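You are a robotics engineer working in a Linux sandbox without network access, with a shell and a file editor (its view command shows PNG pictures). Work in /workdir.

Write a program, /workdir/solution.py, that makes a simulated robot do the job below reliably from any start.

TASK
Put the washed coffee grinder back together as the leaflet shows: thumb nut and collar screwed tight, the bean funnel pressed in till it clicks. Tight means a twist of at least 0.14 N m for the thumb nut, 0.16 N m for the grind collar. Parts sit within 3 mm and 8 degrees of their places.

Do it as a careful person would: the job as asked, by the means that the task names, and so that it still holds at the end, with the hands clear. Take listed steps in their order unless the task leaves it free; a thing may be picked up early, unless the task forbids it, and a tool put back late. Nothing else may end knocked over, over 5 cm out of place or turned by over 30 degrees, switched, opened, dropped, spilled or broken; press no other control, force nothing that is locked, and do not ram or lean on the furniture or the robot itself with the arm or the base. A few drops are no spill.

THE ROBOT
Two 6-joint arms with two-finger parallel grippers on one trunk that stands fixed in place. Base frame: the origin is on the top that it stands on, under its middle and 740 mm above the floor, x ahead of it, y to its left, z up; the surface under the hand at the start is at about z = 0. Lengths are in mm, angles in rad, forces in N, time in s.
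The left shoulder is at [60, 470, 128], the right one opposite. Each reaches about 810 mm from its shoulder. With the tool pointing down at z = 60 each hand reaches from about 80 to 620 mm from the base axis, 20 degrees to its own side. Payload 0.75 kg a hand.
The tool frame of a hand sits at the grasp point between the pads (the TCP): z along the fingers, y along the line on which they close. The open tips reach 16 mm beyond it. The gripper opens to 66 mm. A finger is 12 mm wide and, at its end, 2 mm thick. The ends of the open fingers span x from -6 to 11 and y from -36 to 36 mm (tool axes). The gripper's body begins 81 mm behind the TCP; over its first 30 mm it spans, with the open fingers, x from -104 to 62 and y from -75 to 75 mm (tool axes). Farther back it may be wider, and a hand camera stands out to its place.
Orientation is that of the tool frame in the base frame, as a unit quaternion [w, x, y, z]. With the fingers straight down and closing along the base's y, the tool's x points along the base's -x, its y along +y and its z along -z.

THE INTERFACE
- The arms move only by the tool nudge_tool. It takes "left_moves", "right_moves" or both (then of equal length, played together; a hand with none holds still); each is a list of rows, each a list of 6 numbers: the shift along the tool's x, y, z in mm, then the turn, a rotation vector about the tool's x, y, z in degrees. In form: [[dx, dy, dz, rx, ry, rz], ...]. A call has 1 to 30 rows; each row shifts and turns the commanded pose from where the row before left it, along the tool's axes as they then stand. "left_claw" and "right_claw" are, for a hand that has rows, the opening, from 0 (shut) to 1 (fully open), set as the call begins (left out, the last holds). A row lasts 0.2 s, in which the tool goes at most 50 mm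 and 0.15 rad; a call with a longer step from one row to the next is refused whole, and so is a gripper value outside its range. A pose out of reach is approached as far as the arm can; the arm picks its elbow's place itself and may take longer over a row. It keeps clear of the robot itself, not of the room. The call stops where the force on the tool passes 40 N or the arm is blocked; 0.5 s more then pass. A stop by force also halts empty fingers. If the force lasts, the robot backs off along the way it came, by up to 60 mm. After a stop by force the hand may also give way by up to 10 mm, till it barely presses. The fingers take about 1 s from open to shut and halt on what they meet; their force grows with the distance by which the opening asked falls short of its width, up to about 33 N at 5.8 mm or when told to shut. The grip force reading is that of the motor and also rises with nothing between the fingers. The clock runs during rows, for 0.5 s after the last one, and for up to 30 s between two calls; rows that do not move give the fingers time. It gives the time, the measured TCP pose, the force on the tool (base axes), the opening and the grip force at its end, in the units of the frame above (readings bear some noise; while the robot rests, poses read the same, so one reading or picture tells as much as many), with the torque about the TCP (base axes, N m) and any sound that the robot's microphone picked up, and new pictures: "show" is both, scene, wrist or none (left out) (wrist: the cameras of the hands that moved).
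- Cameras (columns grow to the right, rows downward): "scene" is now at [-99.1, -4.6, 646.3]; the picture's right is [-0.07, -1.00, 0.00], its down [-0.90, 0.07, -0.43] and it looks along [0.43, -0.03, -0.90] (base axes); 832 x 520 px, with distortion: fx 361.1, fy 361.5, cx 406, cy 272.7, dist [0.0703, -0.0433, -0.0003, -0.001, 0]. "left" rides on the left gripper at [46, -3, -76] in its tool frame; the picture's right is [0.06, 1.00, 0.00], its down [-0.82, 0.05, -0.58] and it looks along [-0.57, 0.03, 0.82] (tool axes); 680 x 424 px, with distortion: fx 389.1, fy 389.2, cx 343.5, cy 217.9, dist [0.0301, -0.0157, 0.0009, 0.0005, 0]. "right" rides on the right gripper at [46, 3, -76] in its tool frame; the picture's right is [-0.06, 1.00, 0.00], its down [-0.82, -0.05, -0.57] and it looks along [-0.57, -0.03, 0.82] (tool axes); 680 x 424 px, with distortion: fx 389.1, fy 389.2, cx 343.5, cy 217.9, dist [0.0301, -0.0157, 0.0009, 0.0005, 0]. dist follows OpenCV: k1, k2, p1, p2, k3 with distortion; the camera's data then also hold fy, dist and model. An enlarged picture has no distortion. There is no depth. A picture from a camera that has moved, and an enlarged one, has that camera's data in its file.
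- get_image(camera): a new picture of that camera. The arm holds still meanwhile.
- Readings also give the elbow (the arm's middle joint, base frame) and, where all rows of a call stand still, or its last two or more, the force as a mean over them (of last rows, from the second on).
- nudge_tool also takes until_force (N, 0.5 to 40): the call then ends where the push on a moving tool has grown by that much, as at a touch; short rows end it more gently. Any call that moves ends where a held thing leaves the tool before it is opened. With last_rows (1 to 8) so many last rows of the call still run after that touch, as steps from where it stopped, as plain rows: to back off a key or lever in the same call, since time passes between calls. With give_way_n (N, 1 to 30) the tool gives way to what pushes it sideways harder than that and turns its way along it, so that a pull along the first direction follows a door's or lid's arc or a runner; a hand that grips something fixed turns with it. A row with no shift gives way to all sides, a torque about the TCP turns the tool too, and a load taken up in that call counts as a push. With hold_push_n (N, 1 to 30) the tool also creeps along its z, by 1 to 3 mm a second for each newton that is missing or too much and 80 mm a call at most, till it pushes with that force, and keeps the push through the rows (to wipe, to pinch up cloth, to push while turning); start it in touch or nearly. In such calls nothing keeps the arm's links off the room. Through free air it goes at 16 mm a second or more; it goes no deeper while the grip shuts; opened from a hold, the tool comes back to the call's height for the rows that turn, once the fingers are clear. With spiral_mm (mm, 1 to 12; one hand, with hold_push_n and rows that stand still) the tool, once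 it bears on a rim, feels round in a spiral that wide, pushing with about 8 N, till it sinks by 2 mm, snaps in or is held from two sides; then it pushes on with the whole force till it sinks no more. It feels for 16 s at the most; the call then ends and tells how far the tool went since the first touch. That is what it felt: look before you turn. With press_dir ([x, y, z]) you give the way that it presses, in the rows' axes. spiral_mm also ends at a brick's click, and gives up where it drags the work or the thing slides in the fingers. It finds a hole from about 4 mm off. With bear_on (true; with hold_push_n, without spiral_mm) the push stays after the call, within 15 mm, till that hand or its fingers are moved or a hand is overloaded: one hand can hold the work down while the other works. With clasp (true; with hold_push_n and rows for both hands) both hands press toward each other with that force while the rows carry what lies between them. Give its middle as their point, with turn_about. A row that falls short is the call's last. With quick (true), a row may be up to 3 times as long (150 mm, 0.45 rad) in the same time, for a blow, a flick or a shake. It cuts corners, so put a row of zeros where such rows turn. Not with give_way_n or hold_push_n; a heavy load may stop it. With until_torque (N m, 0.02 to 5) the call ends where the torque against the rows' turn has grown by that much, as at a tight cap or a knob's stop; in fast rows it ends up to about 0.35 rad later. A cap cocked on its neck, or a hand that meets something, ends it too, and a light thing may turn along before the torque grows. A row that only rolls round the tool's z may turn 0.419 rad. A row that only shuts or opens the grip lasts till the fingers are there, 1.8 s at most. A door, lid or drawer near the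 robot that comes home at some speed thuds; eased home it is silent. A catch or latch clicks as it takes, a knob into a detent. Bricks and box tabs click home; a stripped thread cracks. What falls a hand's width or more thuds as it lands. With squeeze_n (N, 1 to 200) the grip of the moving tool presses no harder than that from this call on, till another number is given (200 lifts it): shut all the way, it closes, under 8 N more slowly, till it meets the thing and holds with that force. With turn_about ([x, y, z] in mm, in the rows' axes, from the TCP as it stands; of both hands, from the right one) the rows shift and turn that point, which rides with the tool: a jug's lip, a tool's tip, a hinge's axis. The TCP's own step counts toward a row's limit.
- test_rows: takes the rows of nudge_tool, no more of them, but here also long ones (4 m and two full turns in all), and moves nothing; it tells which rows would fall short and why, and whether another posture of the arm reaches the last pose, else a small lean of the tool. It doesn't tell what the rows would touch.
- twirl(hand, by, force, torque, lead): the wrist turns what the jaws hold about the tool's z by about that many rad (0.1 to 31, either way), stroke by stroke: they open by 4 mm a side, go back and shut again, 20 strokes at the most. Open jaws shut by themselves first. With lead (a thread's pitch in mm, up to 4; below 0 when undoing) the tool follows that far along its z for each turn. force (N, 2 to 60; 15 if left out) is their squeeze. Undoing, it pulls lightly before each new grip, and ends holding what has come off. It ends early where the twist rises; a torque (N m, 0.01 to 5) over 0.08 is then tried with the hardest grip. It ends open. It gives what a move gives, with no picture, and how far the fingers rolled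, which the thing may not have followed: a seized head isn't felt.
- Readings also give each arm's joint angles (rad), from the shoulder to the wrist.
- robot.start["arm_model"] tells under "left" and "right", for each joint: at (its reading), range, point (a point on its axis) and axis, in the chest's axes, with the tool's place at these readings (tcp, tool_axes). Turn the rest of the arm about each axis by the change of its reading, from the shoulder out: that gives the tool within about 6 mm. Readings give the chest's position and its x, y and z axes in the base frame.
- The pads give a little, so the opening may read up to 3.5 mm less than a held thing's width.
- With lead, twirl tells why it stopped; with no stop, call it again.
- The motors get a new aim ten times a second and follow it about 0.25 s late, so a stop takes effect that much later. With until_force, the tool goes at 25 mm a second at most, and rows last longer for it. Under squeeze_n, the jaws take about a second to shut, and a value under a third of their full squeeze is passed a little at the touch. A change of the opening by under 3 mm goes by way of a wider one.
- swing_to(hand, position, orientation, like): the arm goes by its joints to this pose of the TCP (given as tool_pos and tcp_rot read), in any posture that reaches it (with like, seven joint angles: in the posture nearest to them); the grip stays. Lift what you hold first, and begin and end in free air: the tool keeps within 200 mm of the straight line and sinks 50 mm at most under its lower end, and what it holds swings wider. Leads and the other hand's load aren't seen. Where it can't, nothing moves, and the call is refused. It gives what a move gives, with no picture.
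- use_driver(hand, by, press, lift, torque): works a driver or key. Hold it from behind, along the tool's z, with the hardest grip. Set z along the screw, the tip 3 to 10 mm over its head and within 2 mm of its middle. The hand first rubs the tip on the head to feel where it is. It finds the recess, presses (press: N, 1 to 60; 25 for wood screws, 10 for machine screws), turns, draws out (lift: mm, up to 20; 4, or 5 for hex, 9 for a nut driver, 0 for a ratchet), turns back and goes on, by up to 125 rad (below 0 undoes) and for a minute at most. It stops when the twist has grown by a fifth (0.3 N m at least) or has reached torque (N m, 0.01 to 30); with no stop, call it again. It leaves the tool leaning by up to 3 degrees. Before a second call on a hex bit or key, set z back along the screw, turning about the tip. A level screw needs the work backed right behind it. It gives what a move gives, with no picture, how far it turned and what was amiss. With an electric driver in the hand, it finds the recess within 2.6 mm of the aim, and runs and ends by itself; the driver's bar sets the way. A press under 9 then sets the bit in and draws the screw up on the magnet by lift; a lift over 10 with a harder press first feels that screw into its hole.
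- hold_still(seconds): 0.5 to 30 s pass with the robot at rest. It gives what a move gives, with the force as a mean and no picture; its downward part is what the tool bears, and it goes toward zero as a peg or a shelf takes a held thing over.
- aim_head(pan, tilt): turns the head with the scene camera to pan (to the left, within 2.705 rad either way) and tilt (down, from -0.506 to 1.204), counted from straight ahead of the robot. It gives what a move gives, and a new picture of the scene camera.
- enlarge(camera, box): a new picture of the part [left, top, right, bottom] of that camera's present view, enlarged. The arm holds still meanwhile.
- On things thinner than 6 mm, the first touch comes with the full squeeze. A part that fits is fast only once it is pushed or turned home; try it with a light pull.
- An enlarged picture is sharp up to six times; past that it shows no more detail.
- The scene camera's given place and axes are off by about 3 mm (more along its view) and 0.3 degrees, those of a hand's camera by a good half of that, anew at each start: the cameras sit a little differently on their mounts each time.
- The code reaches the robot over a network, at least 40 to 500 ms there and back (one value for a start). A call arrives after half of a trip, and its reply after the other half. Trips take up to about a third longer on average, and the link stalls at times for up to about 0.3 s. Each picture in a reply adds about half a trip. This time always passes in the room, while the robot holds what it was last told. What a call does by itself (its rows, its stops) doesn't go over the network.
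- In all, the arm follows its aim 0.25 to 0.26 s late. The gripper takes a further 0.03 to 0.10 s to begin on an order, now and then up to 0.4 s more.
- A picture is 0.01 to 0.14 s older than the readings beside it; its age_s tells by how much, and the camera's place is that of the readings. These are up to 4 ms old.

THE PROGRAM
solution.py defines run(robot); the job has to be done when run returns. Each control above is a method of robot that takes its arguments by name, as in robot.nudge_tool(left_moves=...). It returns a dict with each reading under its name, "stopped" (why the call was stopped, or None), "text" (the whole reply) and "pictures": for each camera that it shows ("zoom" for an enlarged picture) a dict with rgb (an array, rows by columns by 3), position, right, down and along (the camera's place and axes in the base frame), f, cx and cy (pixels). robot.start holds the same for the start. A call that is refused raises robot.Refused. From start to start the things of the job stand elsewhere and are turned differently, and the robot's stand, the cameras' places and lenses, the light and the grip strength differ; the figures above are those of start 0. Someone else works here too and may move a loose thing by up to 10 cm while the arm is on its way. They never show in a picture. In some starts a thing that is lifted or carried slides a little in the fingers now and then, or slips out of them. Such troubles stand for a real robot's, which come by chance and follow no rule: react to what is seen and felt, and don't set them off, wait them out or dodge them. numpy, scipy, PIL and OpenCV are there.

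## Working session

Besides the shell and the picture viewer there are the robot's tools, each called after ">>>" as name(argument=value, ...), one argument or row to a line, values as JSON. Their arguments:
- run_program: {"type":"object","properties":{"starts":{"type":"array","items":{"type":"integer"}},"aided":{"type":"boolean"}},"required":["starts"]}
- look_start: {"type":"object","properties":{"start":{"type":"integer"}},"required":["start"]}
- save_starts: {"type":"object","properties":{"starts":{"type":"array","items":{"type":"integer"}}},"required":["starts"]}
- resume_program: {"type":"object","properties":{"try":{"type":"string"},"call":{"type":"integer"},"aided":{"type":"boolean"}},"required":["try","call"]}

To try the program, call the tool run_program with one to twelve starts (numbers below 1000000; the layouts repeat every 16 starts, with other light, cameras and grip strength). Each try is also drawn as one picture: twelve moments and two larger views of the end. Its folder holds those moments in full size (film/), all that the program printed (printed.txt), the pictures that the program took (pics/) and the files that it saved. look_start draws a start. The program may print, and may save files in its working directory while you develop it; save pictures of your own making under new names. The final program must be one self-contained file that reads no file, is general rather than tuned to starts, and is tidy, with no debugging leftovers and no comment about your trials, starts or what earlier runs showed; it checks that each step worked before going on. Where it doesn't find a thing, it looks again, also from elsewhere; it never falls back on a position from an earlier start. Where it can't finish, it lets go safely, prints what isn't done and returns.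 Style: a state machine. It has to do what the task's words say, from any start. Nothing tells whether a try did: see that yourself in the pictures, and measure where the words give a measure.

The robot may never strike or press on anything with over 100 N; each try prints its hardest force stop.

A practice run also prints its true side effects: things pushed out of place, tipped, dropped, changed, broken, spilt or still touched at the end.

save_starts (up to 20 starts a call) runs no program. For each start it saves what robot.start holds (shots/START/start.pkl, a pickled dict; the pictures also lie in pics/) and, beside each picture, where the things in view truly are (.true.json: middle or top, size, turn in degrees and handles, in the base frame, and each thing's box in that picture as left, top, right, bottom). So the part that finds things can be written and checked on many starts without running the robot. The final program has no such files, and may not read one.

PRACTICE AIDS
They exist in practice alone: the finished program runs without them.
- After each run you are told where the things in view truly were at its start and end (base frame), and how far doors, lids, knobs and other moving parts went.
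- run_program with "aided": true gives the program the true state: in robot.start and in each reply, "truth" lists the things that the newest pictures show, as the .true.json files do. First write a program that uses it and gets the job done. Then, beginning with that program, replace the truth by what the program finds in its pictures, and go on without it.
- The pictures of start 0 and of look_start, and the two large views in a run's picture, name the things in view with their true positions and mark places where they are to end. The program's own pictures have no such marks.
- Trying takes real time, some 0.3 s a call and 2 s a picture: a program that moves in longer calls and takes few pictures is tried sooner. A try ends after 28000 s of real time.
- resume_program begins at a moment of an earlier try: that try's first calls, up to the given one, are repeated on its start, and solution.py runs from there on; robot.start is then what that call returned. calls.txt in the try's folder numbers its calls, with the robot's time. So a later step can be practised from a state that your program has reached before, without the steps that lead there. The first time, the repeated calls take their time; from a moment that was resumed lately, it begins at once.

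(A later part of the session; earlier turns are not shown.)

```bash
cd /workdir && cat src/a_geom.py src/b_shapes.py src/c_fit.py
```

```text
"""Puts the washed coffee grinder back together with two arms.

Lengths are in mm and angles in rad.  Poses are 4x4 matrices.  Parts and the
grinder are located by fitting their edges to the pictures; the hands are then
steered by what their own cameras see.
"""
import functools
import itertools

import cv2
import numpy as np
from scipy.spatial.transform import Rotation

# ---------------------------------------------------------------- poses

PI = np.pi
DEG = PI / 180
inv = np.linalg.inv
norm = np.linalg.norm


def pose(rot=None, pos=(0, 0, 0)):
    out = np.eye(4)
    if rot is not None:
        out[:3, :3] = rot
    out[:3, 3] = pos
    return out


def shift(x, y, z):
    return pose(None, (x, y, z))


def rot_x(a):
    c, s = np.cos(a), np.sin(a)
    return np.array([[1, 0, 0, 0], [0, c, -s, 0], [0, s, c, 0], [0, 0, 0, 1.0]])


def rot_y(a):
    c, s = np.cos(a), np.sin(a)
    return np.array([[c, 0, s, 0], [0, 1, 0, 0], [-s, 0, c, 0], [0, 0, 0, 1.0]])


def rot_z(a):
    c, s = np.cos(a), np.sin(a)
    return np.array([[c, -s, 0, 0], [s, c, 0, 0], [0, 0, 1, 0], [0, 0, 0, 1.0]])


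def from_twist(v):
    """Pose from a shift and a rotation vector."""
    return pose(cv2.Rodrigues(np.asarray(v[3:], float))[0], v[:3])


def to_twist(t):
    return np.r_[t[:3, 3], Rotation.from_matrix(t[:3, :3]).as_rotvec()]


def skew(v):
    return np.array([[0, -v[2], v[1]], [v[2], 0, -v[0]], [-v[1], v[0], 0.0]])


def adjoint(t):
    """Carries small twists from the frame t into its parent frame."""
    rot = t[:3, :3]
    return np.block([[rot, skew(t[:3, 3]) @ rot], [np.zeros((3, 3)), rot]])


def apply(t, points):
    return np.asarray(points, float) @ t[:3, :3].T + t[:3, 3]


def unit(v):
    return v / np.maximum(norm(v, axis=-1, keepdims=True), 1e-9)


def wrap(a, period=2 * PI):
    return (a + period / 2) % period - period / 2


def yaw_of(t):
    return np.arctan2(t[1, 0] - t[0, 1], t[0, 0] + t[1, 1])


def tilt_of(t):
    return np.arccos(np.clip(t[2, 2], -1, 1))


def spread(shifts, turns, about=None):
    """Covariance of a twist from its deviations (mm, degrees) in the frame `about`."""
    cov = np.diag(np.r_[np.broadcast_to(shifts, 3), np.broadcast_to(turns, 3) * DEG] ** 2)
    return cov if about is None else adjoint(about) @ cov @ adjoint(about).T


# ---------------------------------------------------------------- shapes
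# Every shape gives points on its edges as seen from an eye, with their
# tangents, and tells which points it hides from that eye.

GRAZE = 0.8


def along(a, b, step):
    a, b = np.asarray(a, float), np.asarray(b, float)
    n = max(1, int(round(norm(b - a) / step)))
    t = (np.arange(n)[:, None] + 0.5) / n
    return np.hstack([a + t * (b - a), np.tile(unit(b - a), (n, 1))])


def stack(blocks):
    return np.vstack(list(blocks) + [np.zeros((0, 6))])


class Lines:
    """Straight edges that hide nothing."""

    def __init__(self, *paths):
        self.pairs = [pair for path in paths for pair in zip(path, path[1:])]

    def edges(self, eye, step):
        return stack(along(a, b, step) for a, b in self.pairs)

    def hides(self, points, eye):
        return np.zeros(len(points), bool)


class Lathe:
    """Surface of revolution through (radius, height[, 0 if that corner shows no edge])."""

    def __init__(self, profile, solid=True, outline=True):
        self.rings = [p[:2] for p in profile if p[0] > 0 and (len(p) < 3 or p[2])]
        self.rings = list(dict.fromkeys(self.rings))
        self.bands = [(*a[:2], *b[:2]) for a, b in zip(profile, profile[1:])]
        self.solid, self.outline = solid, outline

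    def edges(self, eye, step):
        out = []
        for r, z in self.rings:
            n = max(12, int(2 * PI * r / step))
            a = (np.arange(n) + 0.5) * 2 * PI / n
            c, s = np.cos(a), np.sin(a)
            out.append(np.c_[r * c, r * s, 0 * c + z, -s, c, 0 * c])
        reach, toward = np.hypot(eye[0], eye[1]), np.arctan2(eye[1], eye[0])
        for r0, z0, r1, z1 in self.bands if self.outline else ():
            if abs(z1 - z0) < 1.5:
                continue
            at_eye = r0 + (r1 - r0) * (eye[2] - z0) / (z1 - z0)
            if abs(at_eye) < reach:
                for side in (-1, 1):
                    a = toward + side * np.arccos(at_eye / reach)
                    c, s = np.cos(a), np.sin(a)
                    out.append(along((r0 * c, r0 * s, z0), (r1 * c, r1 * s, z1), step))
        return stack(out)

    def hides(self, points, eye):
        hit = np.zeros(len(points), bool)
        if not self.solid:
            return hit
        (x, y, z), (dx, dy, dz) = points.T, unit(eye - points).T
        far = norm(eye - points, axis=1)
        with np.errstate(all="ignore"):
            for r0, z0, r1, z1 in self.bands:
                if z0 == z1:
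                    t = (z0 - z) / dz
                    r = np.hypot(x + t * dx, y + t * dy)
                    hit |= (t > GRAZE) & (t < far) & ((r - r0) * (r - r1) < 0)
                    continue
                k = (r1 - r0) / (z1 - z0)
                r = r0 + k * (z - z0)
                a = dx * dx + dy * dy - (k * dz) ** 2
                b = x * dx + y * dy - k * dz * r
                root = np.sqrt(b * b - a * (x * x + y * y - r * r))
                for t in ((root - b) / a, (-root - b) / a):
                    hit |= (t > GRAZE) & (t < far) & ((z + t * dz - z0) * (z + t * dz - z1) < 0)
        return hit


class Block:
    """Convex solid between two matching polygons, with rounded edges if `radius` is set."""

    def __init__(self, low, high, radius=0.0, drawn=True):
        low, high = np.asarray(low, float), np.asarray(high, float)
        n, middle = len(low), (low.mean(0) + high.mean(0)) / 2
        faces = [low, high] + [np.array([low[i], low[(i + 1) % n], high[(i + 1) % n], high[i]])
                               for i in range(n)]
        normals = []
        for face in faces:
            normal = unit(np.cross(face, np.roll(face, -1, 0)).sum(0))
            normals.append(normal * np.sign(normal @ (face.mean(0) - middle)))
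        self.normals = np.array(normals)
        self.offsets = np.array([v @ face.mean(0) for v, face in zip(normals, faces)])
        self.radius, self.sides = radius, []
        for i in range(n if drawn else 0):
            j = (i + 1) % n
            self.sides += [(low[i], low[j], 0, i + 2), (high[i], high[j], 1, i + 2),
                           (low[j], high[j], i + 2, j + 2)]

    def edges(self, eye, step):
        out = []
        facing = self.normals @ eye > self.offsets
        for a, b, i, j in self.sides:
            if not self.radius:
                if facing[i] or facing[j]:
                    out.append(along(a, b, step))
            elif facing[i] != facing[j]:
                mean = unit(self.normals[i] + self.normals[j])
                inward = mean * self.radius / (mean @ self.normals[i])
                axis = unit(b - a)
                ray = eye - a + inward
                ray = ray - axis * (ray @ axis)
                side = unit(np.cross(axis, ray))
                sine = min(1.0, self.radius / norm(ray))
                normal = side * np.sign(side @ mean) * np.sqrt(1 - sine ** 2) + unit(ray) * sine
                move = normal * self.radius - inward
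                trim = axis * min(self.radius, norm(b - a) / 3)
                out.append(along(a + move + trim, b + move - trim, step))
        return stack(out)

    def hides(self, points, eye):
        rays = eye - points
        slope = rays @ self.normals.T
        depth = self.offsets - 0.42 * self.radius - 0.1 - points @ self.normals.T
        t = depth / np.where(np.abs(slope) < 1e-9, 1e-9, slope)
        enter = np.where(slope < 0, t, 0).max(1).clip(0)
        leave = np.where(slope >= 0, t, 1).min(1).clip(None, 1)
        return leave > enter

    def distance(self, points):
        return (points @ self.normals.T - self.offsets).max(-1)


def box(xs, ys, zs, radius=0.0, drawn=True):
    corners = [(xs[0], ys[0]), (xs[1], ys[0]), (xs[1], ys[1]), (xs[0], ys[1])]
    return Block(*[[(x, y, z) for x, y in corners] for z in zs], radius, drawn)


def post(radius, low, high, top_radius=None):
    """A twelve-sided stand-in for a cylinder or cone."""
    a = np.arange(12) * PI / 6
    return Block(*[np.c_[1.02 * r * np.cos(a), 1.02 * r * np.sin(a), 0 * a + z]
                   for r, z in ((radius, low), (top_radius or radius, high))], drawn=False)


def square(half, z):
    return [(half, half, z), (-half, half, z), (-half, -half, z), (half, -half, z), (half, half, z)]


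class Group:
    """Shapes together, each alone or as (shape, pose)."""

    def __init__(self, *members):
        pairs = [m if isinstance(m, tuple) else (m, np.eye(4)) for m in members]
        self.members = [(shape, t, inv(t)) for shape, t in pairs]

    def edges(self, eye, step):
        out = []
        for shape, t, back in self.members:
            e = shape.edges(apply(back, eye), step)
            out.append(np.hstack([apply(t, e[:, :3]), e[:, 3:] @ t[:3, :3].T]))
        return stack(out)

    def hides(self, points, eye):
        hit = np.zeros(len(points), bool)
        for shape, _, back in self.members:
            hit |= shape.hides(apply(back, points), apply(back, eye))
        return hit

    def distance(self, points):
        return np.min([shape.distance(apply(back, points)) for shape, _, back in self.members], 0)


class Cover:
    """A shape that only hides things."""

    def __init__(self, shape):
        self.hides = shape.hides

    def edges(self, eye, step):
        return stack([])


# ---------------------------------------------------------------- fitting shapes to pictures

class View:
    """A picture, with the camera's pose in whatever frame the fit is made in."""

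    def __init__(self, picture):
        self.rgb = np.asarray(picture["rgb"])
        self.height, self.width = self.rgb.shape[:2]
        self.tone = np.sqrt(self.rgb.astype(np.float32) + 4) * 16
        self.focal = np.array([picture["f"], picture.get("fy", picture["f"])], float)
        self.centre = np.array([picture["cx"], picture["cy"]], float)
        self.dist = np.asarray(picture.get("dist", np.zeros(5)), float)
        u, _, vt = np.linalg.svd(np.c_[picture["right"], picture["down"], picture["along"]])
        self.pose = pose(u @ vt, picture["position"])
        self.blockers = []
        self._slopes = {}

    def pixels(self, local):
        """Pixels of points in the camera's frame; those out of its field land far outside."""
        flat = local[..., :2] / np.maximum(local[..., 2:], 1e-3)
        x, y = flat[..., 0], flat[..., 1]
        r2 = np.minimum(x * x + y * y, 2.2)
        k1, k2, p1, p2, k3 = self.dist
        scale = 1 + r2 * (k1 + r2 * (k2 + r2 * k3))
        bent = np.stack([x * scale + 2 * p1 * x * y + p2 * (r2 + 2 * x * x),
                         y * scale + 2 * p2 * x * y + p1 * (r2 + 2 * y * y)], -1)
        return bent * self.focal + self.centre

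    def project(self, points):
        return self.pixels(apply(inv(self.pose), points))

    def rays(self, pixels):
        flat = cv2.undistortPoints(((pixels - self.centre) / self.focal).reshape(-1, 1, 2),
                                   np.eye(3), self.dist).reshape(-1, 2)
        return np.c_[flat, np.ones(len(flat))] @ self.pose[:3, :3].T

    def on_level(self, pixels, z):
        rays = self.rays(np.asarray(pixels, float))
        return self.pose[:3, 3] + rays * ((z - self.pose[2, 3]) / rays[:, 2])[:, None]

    def inside(self, pixels, margin=3):
        return ((pixels >= margin) & (pixels < (self.width - margin, self.height - margin))).all(-1)

    def sees(self, points):
        free = self.inside(self.project(points))
        for shape in self.blockers:
            free[free] = ~shape.hides(points[free], self.pose[:3, 3])
        return free

    def slopes(self, blur):
        """Edge strength (0 to 1) across each of eight directions, for edges up to `blur` off."""
        if blur not in self._slopes:
            fine = cv2.GaussianBlur(self.tone, (0, 0), 1.1)
            sharp = fine - 0.8 * cv2.GaussianBlur(self.tone, (0, 0), 4)
            gx, gy = (cv2.Sobel(sharp, cv2.CV_32F, *d, scale=1 / 8) for d in ((1, 0), (0, 1)))
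            xx, xy, yy = (cv2.GaussianBlur((a * b).mean(2), (0, 0), 0.7)
                          for a, b in ((gx, gx), (gx, gy), (gy, gy)))
            floor = max(0.5, 6 * float(np.median(xx + yy)))
            maps = []
            for a in np.arange(8) * PI / 8:
                c, s = np.cos(a), np.sin(a)
                across = c * c * xx + 2 * c * s * xy + s * s * yy
                strength = np.maximum(3 * across - 2 * (xx + yy), 0) / (xx + yy + floor)
                strength = strength.astype(np.float32)
                if blur > 1:
                    strength = cv2.dilate(strength, cv2.getStructuringElement(
                        cv2.MORPH_ELLIPSE, (2 * (blur // 2) + 1,) * 2))
                maps.append(cv2.GaussianBlur(strength, (0, 0), 0.4 * blur + 0.2))
            self._slopes[blur] = np.array(maps)
        return self._slopes[blur]


def visible_edges(view, shape, at, gap=7.0, most=700):
    """Edge points of a shape at a pose that a view can see, about `gap` pixels apart."""
    local = inv(view.pose) @ at
    eye = inv(local)[:3, 3]
    rough = apply(local, shape.edges(eye, 12.0)[:, :3])
    rough = rough[view.inside(view.pixels(rough), -60)]
    if not len(rough):
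        return stack([])
    edges = shape.edges(eye, max(0.6, gap * np.percentile(rough[:, 2], 30) / view.focal[0]))
    edges = edges[view.sees(apply(at, edges[:, :3]))]
    edges = edges[~shape.hides(edges[:, :3], eye)]
    edges = edges[np.abs((unit(eye - edges[:, :3]) * edges[:, 3:]).sum(1)) < 0.97]
    return edges[np.linspace(0, len(edges) - 1, min(most, len(edges))).astype(int)]


def drawn(view, edges, at):
    """Pixels and picture normals of edge points."""
    local = inv(view.pose) @ at
    pixels = view.pixels(apply(local, edges[:, :3]))
    tangent = unit(view.pixels(apply(local, edges[:, :3] + 0.1 * edges[:, 3:])) - pixels)
    return pixels, np.c_[-tangent[:, 1], tangent[:, 0]]


def direction_bins(normals):
    return np.round(np.arctan2(normals[..., 1], normals[..., 0]) * 8 / PI).astype(int) % 8


def nearest_edges(view, pixels, normals, reach):
    """Offset along each normal to the most likely picture edge, and that edge's weight."""
    pace = max(0.5, reach / 12)
    steps = np.arange(-np.ceil(reach / pace) - 8, np.ceil(reach / pace) + 9) * pace
    tangents = np.c_[normals[:, 1], -normals[:, 0]]
    profile = 0
    for side in (-2.4, -1.2, 0, 1.2, 2.4):
        grid = ((pixels + side * tangents)[:, None] + steps[:, None] * normals[:, None])
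        profile = profile + cv2.remap(view.tone, grid.astype(np.float32), None, cv2.INTER_LINEAR,
                                      borderMode=cv2.BORDER_REPLICATE) / 5
    smooth = cv2.GaussianBlur(profile, (9, 1), max(0.7, 0.6 / pace))
    slope = norm(smooth[:, 2:] - smooth[:, :-2], axis=2) / (2 * min(pace, 1.0))
    left, middle, right = slope[:, 6:-8], slope[:, 7:-7], slope[:, 8:-6]
    rise = np.maximum(middle - np.minimum(slope[:, 1:-13], slope[:, 13:-1]), 0)
    strength = np.where((middle >= left) & (middle > right), rise ** 2 / (rise ** 2 + 6.0), 0)
    steps = steps[8:-8]
    liking = strength * middle ** 0.25 * np.exp(-(steps / (0.8 * reach)) ** 2)
    pick = np.arange(len(pixels)), liking.argmax(1)
    bend = np.minimum(left[pick] - 2 * middle[pick] + right[pick], -1e-6)
    fraction = np.clip(0.5 * (left[pick] - right[pick]) / bend, -0.5, 0.5)
    return steps[pick[1]] + fraction * pace, strength[pick]


def pixel_jacobian(view, edges, at, normals):
    """How far each edge point moves along its normal with a twist in the shape's frame."""
    local = inv(view.pose) @ at
    p = apply(local, edges[:, :3])
    pull = np.c_[normals, -(normals * p[:, :2]).sum(1) / p[:, 2]] * (view.focal[0] / p[:, 2:])
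    pull = pull @ local[:3, :3]
    return np.hstack([pull, np.cross(edges[:, :3], pull)])


class Fit:
    """A fitted pose, its covariance, and the share of the shape's edges found there."""

    def __init__(self, guess, at, cov, support, count, surprise):
        self.guess, self.pose, self.cov, self.support = guess, at, cov, support
        self.count, self.surprise = count, surprise

    def merit(self):
        return self.support * min(1.0, self.count / 40) - 0.002 * self.surprise

    def holds(self, least):
        return self.support >= least and self.count >= 25 and self.surprise < 45


def refine(view, shape, guess, cov, start=None, reaches=(8, 5, 3, 2, 1.5)):
    """Pulls a shape onto the edges in a view, starting near `guess` with covariance `cov`."""
    at, prior = guess if start is None else start, inv(cov)
    for stage, reach in enumerate(reaches):
        if stage == 0 or reach == 3:
            edges = visible_edges(view, shape, at)
        if not len(edges):
            return Fit(guess, guess, cov, 0.0, 0, 0.0)
        pixels, normals = drawn(view, edges, at)
        offset, strength = nearest_edges(view, pixels, normals, reach)
        jac = pixel_jacobian(view, edges, at, normals)
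        away, step = to_twist(inv(guess) @ at), np.zeros(6)
        for scale in reach * np.array([1.0, 0.6, 0.4, 0.3, 0.3]):
            weight = strength / (1 + ((offset - jac @ step) / scale) ** 2) ** 2
            weight = weight / (2.0 + 0.5 * reach ** 2)
            info = prior + jac.T @ (jac * weight[:, None])
            step = np.linalg.solve(info, jac.T @ (weight * offset) - prior @ away)
        at = at @ from_twist(step)
    support = np.mean(strength * np.exp(-((offset - jac @ step) / 1.3) ** 2))
    away = to_twist(inv(guess) @ at)
    return Fit(guess, at, inv(info), support, len(edges), float(away @ prior @ away))


def edge_scores(view, edges, at, moves, blur):
    """How well the picture bears out some edge points when they are moved by so many pixels."""
    pixels, normals = drawn(view, edges, at)
    spots = np.round(pixels).astype(np.int32) + np.round(moves[..., None, :]).astype(np.int32)
    x, y = spots[..., 0].clip(0, view.width - 1), spots[..., 1].clip(0, view.height - 1)
    found = view.slopes(blur)[direction_bins(normals), y, x]
    return np.where((x == spots[..., 0]) & (y == spots[..., 1]), found, 0.15).mean(-1)


def peaks(score, count):
    tops = np.argwhere(score >= cv2.dilate(score.astype(np.float32), np.ones((3, 3))) - 1e-6)
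    return [tuple(top) for top in sorted(tops, key=lambda top: -score[tuple(top)])[:count]]


def proposals(view, shape, guess, cov):
    """Likely poses of a shape among all that `cov` allows around a guess: (score, pose)."""
    edges = visible_edges(view, shape, guess, most=200)
    if len(edges) < 8:
        return []
    root = np.linalg.cholesky(cov)
    flow = np.array([pixel_jacobian(view, edges, guess, np.tile(axis, (len(edges), 1))) @ root
                     for axis in np.eye(2)])
    slide = flow.mean(1)
    scatter = slide @ slide.T + np.eye(2)
    reach = np.minimum(3 * np.sqrt(np.diag(scatter)), 260)
    pace = int(np.clip(reach.max() / 40, 1, 3)) * 2
    grid = np.stack(np.meshgrid(*[np.arange(-(r // pace), r // pace + 1) * pace for r in reach]), -1)
    unlikely = ((grid @ inv(scatter)) * grid).sum(-1)
    # The two strongest ways in which the outline changes without sliding are tried step by step.
    still = np.linalg.svd(slide)[2][2:]
    _, sizes, modes = np.linalg.svd(flow.reshape(-1, 6) @ still.T / np.sqrt(len(edges)), False)
    steps = [np.linspace(-2.5, 2.5, 2 * n + 1) if n else [0.0]
             for n in np.minimum(2.5 * sizes[:2] / (pace + 2), (5, 2)).astype(int)]
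    found = []
    for amounts in itertools.product(*steps):
        change = amounts @ modes[:2] @ still
        score = edge_scores(view, edges, guess @ from_twist(root @ change), grid, pace + 1)
        score = score - 0.004 * (unlikely + change @ change)
        found += [(score[top], guess @ from_twist(root @ (change + slide.T @ inv(scatter) @ grid[top])))
                  for top in peaks(score, 3)]
    return found


def search(view, shape, guess, cov, turns=(0,)):
    """Like refine, but first looks over all the poses that `cov` allows, at each of some turns."""
    starts = sorted(((score, guess @ rot_z(turn), start) for turn in turns
                     for score, start in proposals(view, shape, guess @ rot_z(turn), cov)),
                    key=lambda s: -s[0])[:4]
    fits = [refine(view, shape, at, cov, start) for score, at, start in starts if score > 0.7 * starts[0][0]]
    fits.append(refine(view, shape, guess, cov))
    best = max(fits, key=Fit.merit)
    return max(best, refine(view, shape, best.guess, cov, best.pose, (20, 14, 8, 5, 3, 2, 1.5)), key=Fit.merit)


def likeliest_turn(view, shape, at, period):
    """The turn about its axis at which the edges that tell a round shape's turn are seen best."""
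    def score(turn):
        edges = visible_edges(view, shape, at @ rot_z(turn), gap=3, most=2000)
        circling = np.cross(unit(edges[:, :3] * (1, 1, 0)), edges[:, 3:])[:, 2]
        edges = edges[np.abs(circling) < 0.999]
        if not len(edges):
            return 0.0
        offset, strength = nearest_edges(view, *drawn(view, edges, at @ rot_z(turn)), 2)
        return np.sum(strength * np.exp(-(offset / 1.5) ** 2) - 0.4)

    turns = np.arange(0, period, 3 * DEG)
    scores = np.array([score(turn) for turn in turns])
    best = turns[scores.argmax()]
    return wrap(best, period), scores.max() - scores[np.abs(wrap(turns - best, period)) > 12 * DEG].max()
```

```bash
cd /workdir && cat src/d_models.py src/e_belief.py src/f_arm.py
```

```text
# ---------------------------------------------------------------- the grinder and its parts
# The grinder's frame lies on the table under its middle, x toward its back.  A part's
# frame lies in the middle of its underside.

SHAFT_X, CUP_X, FRONT_X = 35.1, -63.2, -15.0
COLUMN_TOP, HOLDER_TOP, NOTCH_FLOOR, STUD_TOP = 155.0, 177.0, 168.0, 198.0


def around(shape, count):
    return [(shape, rot_z(2 * PI * k / count)) for k in range(count)]


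def holder_rim(radius, z):
    """One half of the sixteen-sided rim of the burr holder, from notch to notch."""
    corner, last = radius / np.cos(PI / 16), 3 * PI / 8
    end = np.array([5.7, (radius - 5.7 * np.cos(last)) / np.sin(last), z])
    corners = [(corner * np.cos(a), corner * np.sin(a), z) for a in (np.arange(6) - 2.5) * PI / 8]
    return [end * (1, -1, 1), *corners, end]


def make_holder():
    outer = holder_rim(24.55, HOLDER_TOP)
    notches = [[p, (p[0], p[1], NOTCH_FLOOR)] for p in (outer[0], outer[-1])]
    rim = Lines(outer, holder_rim(23.25, HOLDER_TOP), holder_rim(22.45, 175.95), *notches)
    wall = box((22.5, 24.5), (-4.7, 4.7), (NOTCH_FLOOR, 176.2), drawn=False)
    well = Lathe([(22.5, COLUMN_TOP), (22.5, NOTCH_FLOOR), (24.5, NOTCH_FLOOR), (24.5, COLUMN_TOP)])
    shaft = Lines(*[[(x, y, COLUMN_TOP), (x, y, 183)] for x, y, _ in square(3.93, 0)[:4]])
    return Group(*around(rim, 2), *[w for k, w in enumerate(around(wall, 16)) if k % 8 != 4],
                 Cover(well), shaft, box((-4, 4), (-4, 4), (COLUMN_TOP, 185), drawn=False),
                 Lathe([(2.95, 186, 0), (2.95, 196.3, 0), (1.95, STUD_TOP), (0, STUD_TOP)]))


def make_body():
    rails = [box((-23.4, FRONT_X), (-22.5, 22.5), (95.7, 99.3))]
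    for side in (-1, 1):
        rails += [box((-23.4, -20.8), (13.55 * side, 22.5 * side), (99.3, 129.6)),
                  box((-20.8, FRONT_X), (19.1 * side, 22.5 * side), (99.3, 129.6))]
    outlet = [(-15.3, y, 128.7 + 9.15 * z / 8.15) for y, z, _ in square(8.15, 0)]
    label = [(47.5 + 36 * x, -60.4, 59.7 + 19.8 * z) for x, z, _ in square(1, 0)]
    cup_ring = Lathe([(31.95, 14, 0), (31.95, 25.3), (36.2, 25.3), (36.2, 14, 0)], outline=False)
    return Group(box((-115, 115), (-70, 70), (1, 14), 3),
                 box((FRONT_X, 110.15), (-60.1, 60.1), (15, COLUMN_TOP), 8.67),
                 (cup_ring, shift(CUP_X, 0, 0)), (make_holder(), shift(SHAFT_X, 0, 0)),
                 Lines(outlet, label), *rails)


def make_wheel():
    spoke = Lines(*[[(10, y, 9), (18.5, y, 9)] for y in (-0.9, 0.9)])
    return Group(Lathe([(21.05, 0), (21.05, 9), (19.4, 9), (19.4, 0, 0)]),
                 Lathe([(9, 0, 0), (9, 9), (0, 9)], outline=False), Lines(square(4.27, 9)),
                 *around(spoke, 8))


def make_chute():
    def slab(outline):
        return Block(*[[(x, y, z) for y, z in outline] for x in (-11.9, 11.9)], 1.7)

    return Group(box((-18, 18), (23.5, 27), (0, 44)),
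                 slab([(23.5, 15.8), (23.5, 40.4), (-13, 35), (-27, 25.9), (-27, 13), (-7.4, 13)]),
                 slab([(-27, 0), (-7.4, 0), (-7.4, 15), (-27, 15)]))


def make_fingers(gap):
    """The edges of the fingers that the hand's camera sees."""
    paths = []
    for side in (-1, 1):
        low, high, outer, low_root, high_root, outer_root = [
            (x, side * (gap / 2 + y), z) for x, y, z in (
                (-1.3, -0.1, 15.5), (8.6, -0.1, 15.5), (8.6, 1.5, 15.5),
                (-15.3, 3.6, -25), (16.2, 4.3, -25), (16.7, 19.2, -25))]
        paths += [[low_root, low, high, outer, outer_root], [high, high_root]]
    return Lines(*paths)


def finger_cover(gap):
    """What the fingers hide, with a rim to spare."""
    def finger(side):
        y = gap / 2
        return Block([(x, side * (y + d), 16.5) for x, d in ((-2, -0.8), (9.6, -0.8), (9.6, 2), (-2, 2))],
                     [(x, side * (y + d), -62) for x, d in ((-30, 6), (25, 6), (25, 38), (-30, 38))],
                     drawn=False)

    return Group(finger(-1), finger(1))


class Thing:
    """Something on the table: the shape that cameras see, and a hull to keep clear of."""

    def __init__(self, name, shape, hull, radius, height):
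        self.name, self.shape, self.hull = name, shape, hull
        self.radius, self.height = radius, height


BODY = Thing("grinder body", make_body(), Group(
    box((-115, 115), (-70, 70), (0, 14)), box((FRONT_X, 110), (-60, 60), (0, COLUMN_TOP)),
    box((-23.4, FRONT_X), (-22.5, 22.5), (95, 130)), (post(36.2, 0, 25.3), shift(CUP_X, 0, 0)),
    (Group(post(24.6, 0, HOLDER_TOP), post(4, 0, STUD_TOP)), shift(SHAFT_X, 0, 0))), 135, STUD_TOP)
SHEET = [(-85, -207, 0), (-85, 207, 0), (56, 207, 266), (56, -207, 266)]
LEAFLET = Thing("leaflet", Block(SHEET, np.add(SHEET, (1, 0, -0.5))), Block(
    *[[(-96, y, 0), (43, y, 266), (96, y, 0)] for y in (-210, 210)]), 232, 266)


FULL_GAP = 66.0
TURNS = np.arange(24) * PI / 12
LEANS = np.array([-40, -30, -20, -10, 0, 8, 16, 24, 32, 40, 48, 54]) * DEG
SKEWS = [(a * DEG, b * DEG) for a in (0, -10, 10, -18, 18) for b in (0, -10, 10)]


class Hold:
    """Where the fingers take a part.

    width: of the part between them.  tips: the fingertips' height on it.  spot: their middle,
    ahead of and beside its axis.  turns, leans, skews: how the hand may stand to it.
    seats: whether the part can be put in while held so.
    """

    def __init__(self, width, tips, spot=(0, 0), turns=TURNS, leans=LEANS, skews=SKEWS[:1], seats=True):
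        self.width, self.tips, self.spot, self.seats = width, tips, spot, seats
        self.turns, self.leans, self.skews = turns, leans, skews


def wall_holds(width, tips, radius):
    return [Hold(width, tips, (0, side * radius)) for side in (1, -1)]


class Thread:
    """pitch: mm a turn.  tight: the twist asked for, in N m.  squeeze, tips: the hold for turning."""

    def __init__(self, pitch, tight, squeeze, tips):
        self.pitch, self.tight, self.squeeze, self.tips = pitch, tight, squeeze, tips


class Part(Thing):
    """A part's looks and place, and how it is held and put there.

    approach, entry, release: heights of its underside where it is brought, where it meets its
    guide and where it is let go.  standoff: how far in front of its place it is brought.
    period: the turn after which a keyed part fits again.  spare: room for each open finger.
    tint: its shade, redness and yellowness against the table.
    """

    def __init__(self, name, shape, radius, height, seat, entry, release, holds, tint, approach=None,
                 standoff=0.0, period=None, thread=None, spare=9.0, squeeze=200, hull=None):
        super().__init__(name, shape, hull or post(radius, 0, height), radius, height)
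        self.seat = shift(SHAFT_X, 0, seat) if np.isscalar(seat) else seat
        self.entry, self.release, self.approach = entry, release, approach or entry + 20
        self.holds, self.period, self.spare, self.tint = holds, period, spare, tint
        self.thread, self.squeeze, self.standoff = thread, squeeze, standoff

    def seat_at(self, height, turn=0.0):
        return shift(0, 0, height - self.seat[2, 3]) @ self.seat @ rot_z(turn)


CUP = Part("dosing cup", Lathe([(29, 0), (29, 62), (27.9, 62), (27.9, 3), (0, 3)]), 29, 62,
           shift(CUP_X, 0, 16), entry=25.3, release=16, approach=40, holds=[Hold(58, 40)],
           tint=(-0.65, 0, 0))
CHUTE = Part("grounds chute", make_chute(), 32, 44, shift(-43, 0, 99.3) @ rot_z(-PI / 2),
             entry=129.6, release=99.3, approach=165, standoff=-9, period=2 * PI, tint=(-1.45, 0, 0),
             holds=[Hold(23.8, 18, turns=[PI / 2], leans=LEANS[3:], skews=SKEWS),
                    Hold(23.8, 18, turns=[-PI / 2], leans=LEANS[:6], skews=SKEWS),
                    Hold(36, 24, (25.2, 0), [PI / 2], LEANS[:3], SKEWS, seats=False),
                    Hold(36, 24, (-25.2, 0), [-PI / 2], LEANS[6:], SKEWS, seats=False),
                    Hold(54, 8, turns=[0, PI], seats=False)],
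             hull=Group(box((-18, 18), (23.5, 27), (0, 44)), box((-12, 12), (-27, 24), (0, 40))))
WHEEL = Part("sweeper wheel", make_wheel(), 21, 9, 155, entry=STUD_TOP, release=177,
             holds=[Hold(42.1, 2)], period=PI / 2, tint=(-0.3, 0, 0))
CONE = Part("cone burr", Group(Lathe([(14.4, 0), (14.1, 8.9, 0), (10, 22), (0, 22)]),
                               Lines(square(4.33, 22))),
            14.4, 22, 164, entry=STUD_TOP, release=173, holds=[Hold(28.6, 3.5)], period=PI / 2,
            tint=(-0.45, 0, 0))
NUT = Part("thumb nut", Lathe([(12.6, 0), (12.9, 12, 0), (12.5, 14), (3.25, 14), (3.25, 0, 0)]),
           12.8, 14, 186, entry=STUD_TOP, release=192, holds=[Hold(25, 2.5)],
           thread=Thread(1.0, 0.14, 30, 2.5), tint=(-0.85, 0.25, 0.95))
RING = Part("ring burr", Group(Lathe([(21.9, 0), (21.9, 23), (16.5, 23), (16.4, 0)]),
                               *around(box((21, 24.85), (-4.45, 4.45), (0.5, 7.9)), 2)),
            24.9, 23, shift(SHAFT_X, 0, NOTCH_FLOOR) @ rot_z(PI / 2), entry=HOLDER_TOP, release=169,
            approach=215, holds=[Hold(43.8, 11)], period=PI, tint=(-0.8, 0.6, 0))
COLLAR = Part("grind collar", Lathe([(29.4, 0), (29.4, 54), (26.7, 54), (26.7, 34.6, 0), (17.9, 34.6),
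                                     (17.9, 24.5), (25, 24.5, 0), (25, 0, 0)]),
              29.4, 54, 161, entry=HOLDER_TOP, release=170, approach=215, holds=[Hold(58.8, 24)],
              thread=Thread(3.0, 0.16, 20, 32), tint=(-1.7, 0, 0))
SEAL = Part("silicone seal", Lathe([(25.1, 0), (25.1, 9), (17.9, 9), (17.9, 0), (25.1, 0)]), 25.1, 9,
            195.8, entry=215, release=213, holds=wall_holds(7.2, 3.5, 21.5), squeeze=8, spare=7,
            tint=(-0.7, 0.6, 0.9))
FUNNEL = Part("bean funnel",
              Group(Lathe([(25, 0), (25, 16, 0), (34, 16), (34, 28), (55.2, 52), (55.2, 80)], False),
                    Lathe([(52.6, 80), (52.6, 52, 0), (31, 28, 0), (31, 20), (21, 20), (21, 0)],
                          False, False)),
              55.2, 80, 205, entry=215, release=205, holds=wall_holds(2.6, 60, 53.9), tint=(-0.7, 0, 0),
              hull=Group(post(25, 0, 16), post(34, 16, 28), post(34, 28, 52, 55.2),
                         *around(box((48, 55.2), (-23, 23), (52, 80)), 8)))
GUARD = Part("finger guard", Group(Lathe([(29.8, 0), (29.8, 5), (25.4, 5), (25.4, 0)]),
                                   Lathe([(16, 0), (16, 5), (7, 5, 0), (7, 53.5), (0, 55)])),
             29.8, 55, 225, entry=236, release=225, approach=298, holds=[Hold(14, 41)], tint=(-1.6, 0, 0),
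             hull=Group(post(29.8, 0, 5), post(7, 0, 55)))
LID = Part("funnel lid", Lathe([(52, 0), (52, 7.9, 0), (56.7, 7.9), (56.7, 11.6), (10.5, 11.6, 0),
                                (10.5, 30.5), (0, 31)]),
           56.7, 31, 277, entry=285, release=277, holds=[Hold(21, 15)], tint=(-1.7, 0, 0),
           hull=Group(post(56.7, 0, 11.6), post(10.5, 0, 31)))
PARTS = [CUP, CHUTE, WHEEL, CONE, NUT, RING, COLLAR, SEAL, FUNNEL, GUARD, LID]


# ---------------------------------------------------------------- what is known, and how well

def nudged(value, step):
    return value @ from_twist(step) if value.ndim == 2 else value + step


class Belief:
    """Named estimates (poses, or offsets of six joints) with one common covariance."""

    def __init__(self):
        self.values, self.slots, self.cov = {}, {}, np.zeros((0, 0))
        self.used = set()

    def __getitem__(self, name):
        self.used.add(name)
        return self.values[name]

    def put(self, name, value, cov):
        if name not in self.slots:
            self.slots[name] = slice(len(self.cov), len(self.cov) + 6)
            self.cov = np.pad(self.cov, (0, 6))
        slot = self.slots[name]
        self.cov[slot] = self.cov[:, slot] = 0
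        self.values[name], self.cov[slot, slot] = value, cov

    def loosen(self, name, cov):
        self.cov[self.slots[name], self.slots[name]] += cov

    def slope(self, measure):
        """The pose that `measure` gives, and how it changes with every estimate."""
        self.used = set()
        at = measure()
        back, slope = inv(at), np.zeros((6, len(self.cov)))
        for name in list(self.used):
            kept = self.values[name]
            for k, step in enumerate(np.eye(6) * 1e-4):
                self.values[name] = nudged(kept, step)
                change = (back @ measure()) / 1e-4
                slope[:, self.slots[name].start + k] = change[[0, 1, 2, 2, 0, 1], [3, 3, 3, 1, 2, 0]]
            self.values[name] = kept
        return at, slope

    def scatter(self, measure):
        slope = self.slope(measure)[1]
        return slope @ self.cov @ slope.T

    def derive(self, name, measure, cov):
        """Replaces an estimate by a pose made from others, whose errors it shares."""
        at, slope = self.slope(measure)
        cross, slot = slope @ self.cov, self.slots[name]
        self.cov[slot], self.cov[:, slot] = cross, cross.T
        self.values[name], self.cov[slot, slot] = at, cross @ slope.T + cov

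    def learn(self, measure, found, before, after):
        """Takes in that `measure` was found at a pose, which narrowed `before` to `after`."""
        kept, step = dict(self.values), np.zeros(len(self.cov))
        noise = before - self.scatter(measure)
        for _ in range(3):
            at, slope = self.slope(measure)
            total = slope @ self.cov @ slope.T + noise
            gain = self.cov @ slope.T @ inv(total)
            step = gain @ (to_twist(inv(at) @ found) + slope @ step)
            self.values = {name: nudged(kept[name], step[slot]) for name, slot in self.slots.items()}
        left = inv(inv(total) + inv(after) - inv(before))
        self.cov -= gain @ (total - left) @ gain.T
        self.cov = (self.cov + self.cov.T) / 2


# ---------------------------------------------------------------- the arms
# Joints: waist, shoulder, elbow, forearm roll, wrist pitch, wrist roll.

UPPER_ARM, UPPER_BEND = np.hypot(59.55, 300), np.arctan2(59.55, 300)
FOREARM, HAND_LENGTH = 300.0, 199.7
LAST_LINK = pose([[0, 0, 1], [0, 1, 0], [-1, 0, 0]], (HAND_LENGTH, 0, 0))
JOINT_LOW = np.array([-2.9, -1.6, 0.52, -1.6, 0.25, -2.95])
JOINT_HIGH = np.array([2.9, 1.12, 2.95, 1.6, 2.12, 2.95])
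STICTION = np.array([1.7, 10, 4, 1.4, 1.6, 1.5]) * 1e-3
OFFSET_SPREAD = np.array([30, 20, 20, 50, 50, 50]) * 1e-3
OFFSET_DRIFT = np.array([2, 3, 3, 4, 4, 4]) * 1e-3


class Arm:
    """Kinematics of one arm, its last readings and the joint angles it is told to hold."""

    def __init__(self, side, start):
        self.side, self.sign = side, -1.0 if side == "left" else 1.0
        chest = pose(np.transpose(start["chest axes"]), start["chest position"])
        self.shoulder = apply(chest, start["arm_model"][side]["point"][1])
        self.read(start)
        self.aim, self.slid, self.sag = self.joints, self.joints, np.zeros(6)

    def links(self, q):
        """The elbow's place and the tool's pose at these joint angles."""
        turn = rot_z(self.sign * q[0])
        lean = q[1] + UPPER_BEND
        elbow = self.shoulder + apply(turn, UPPER_ARM * np.array([np.sin(lean), 0, np.cos(lean)]))
        wrist = shift(*elbow) @ turn @ rot_y(q[1] + q[2] - PI / 2) @ shift(FOREARM, 0, 0)
        return elbow, wrist @ rot_x(self.sign * q[3]) @ rot_y(q[4]) @ rot_x(self.sign * q[5]) @ LAST_LINK

    def forward(self, q):
        return self.links(q)[1]

    def inverse(self, tool):
        """Joint angles for a tool pose; the elbow stays straight where it is out of reach."""
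        wrist = tool[:3, 3] - HAND_LENGTH * tool[:3, 2] - self.shoulder
        heading = np.arctan2(wrist[1], wrist[0])
        cosine = (wrist @ wrist - UPPER_ARM ** 2 - FOREARM ** 2) / (2 * UPPER_ARM * FOREARM)
        bend = np.arccos(np.clip(cosine, -1, 1))
        rise = (np.arctan2(wrist[2], np.hypot(wrist[0], wrist[1]))
                + np.arctan2(FOREARM * np.sin(bend), UPPER_ARM + FOREARM * np.cos(bend)))
        m = (rot_z(heading) @ rot_y(bend - rise))[:3, :3].T @ tool[:3, :3] @ LAST_LINK[:3, :3].T
        return np.array([self.sign * heading, PI / 2 - rise - UPPER_BEND, bend + UPPER_BEND,
                         self.sign * np.arctan2(m[1, 0], -m[2, 0]), np.arccos(np.clip(m[0, 0], -1, 1)),
                         self.sign * np.arctan2(m[0, 1], m[0, 2])])

    def jacobian(self, q):
        """Twists of the tool, in its own frame, for each joint."""
        back = inv(self.forward(q))
        return np.transpose([to_twist(back @ self.forward(q + d)) for d in np.eye(6) * 1e-5]) / 1e-5

    def heading(self, point):
        return np.arctan2(point[1] - self.shoulder[1], point[0] - self.shoulder[0])

    def read(self, reply):
        """Takes a reply's readings; the tool's place makes the rounded joint angles finer."""
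        q = np.delete(np.array(reply[self.side + "_joint angles"], float), 2)
        tool = pose(Rotation.from_quat(np.roll(reply[self.side + "_tcp_rot"], -1)).as_matrix(),
                    reply[self.side + "_tool_pos"])
        scale = np.repeat([0.08, 7e-4], 3)
        jac = self.jacobian(q) / scale[:, None]
        miss = to_twist(inv(self.forward(q)) @ tool) / scale
        self.joints = q + np.linalg.solve(jac.T @ jac + np.eye(6) / 6e-4 ** 2, jac.T @ miss)
        self.gap = reply[self.side + "_finger_gap"]

    def lead(self, path):
        """Commands that bring the joints along a path in spite of their sag and friction."""
        aims, aim = [], self.aim
        for q in path:
            step = q + self.sag - self.slid
            push = np.where(np.abs(step) > 7e-4, np.sign(step) * STICTION, aim - self.slid)
            self.slid = q + self.sag
            aim = self.slid + push
            aims.append(aim)
        return aims

    def rows(self, aims, pace):
        """Rows of nudge_tool that take the command through these joint angles."""
        rows = []
        for aim in aims:
            reach = np.abs(aim - self.aim) @ [600, 600, 500, 200, 200, 0]
            step = to_twist(inv(self.forward(self.aim)) @ self.forward(aim))
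            count = int(max(norm(step[:3]) / pace, norm(step[3:]) / 0.12, reach / 110)) + 1
            while True:
                poses = [self.forward(q) for q in np.linspace(self.aim, aim, count + 1)]
                steps = np.array([to_twist(inv(a) @ b) for a, b in zip(poses, poses[1:])])
                if norm(steps[:, :3], axis=1).max() < 48 and norm(steps[:, 3:], axis=1).max() < 0.14:
                    break
                count += 1
            rows += np.c_[steps[:, :3], steps[:, 3:] / DEG].tolist()
            self.aim = aim
        return rows


def in_range(q, spare=0.0):
    return bool((q > JOINT_LOW + spare).all() and (q < JOINT_HIGH - spare).all())


def downward(yaw, lean=0.0):
    """Tool pointing down, leaning toward `yaw`, with its camera on the side away from `yaw`."""
    return rot_z(yaw) @ rot_y(-lean) @ np.diag([-1.0, 1, -1, 1])
```

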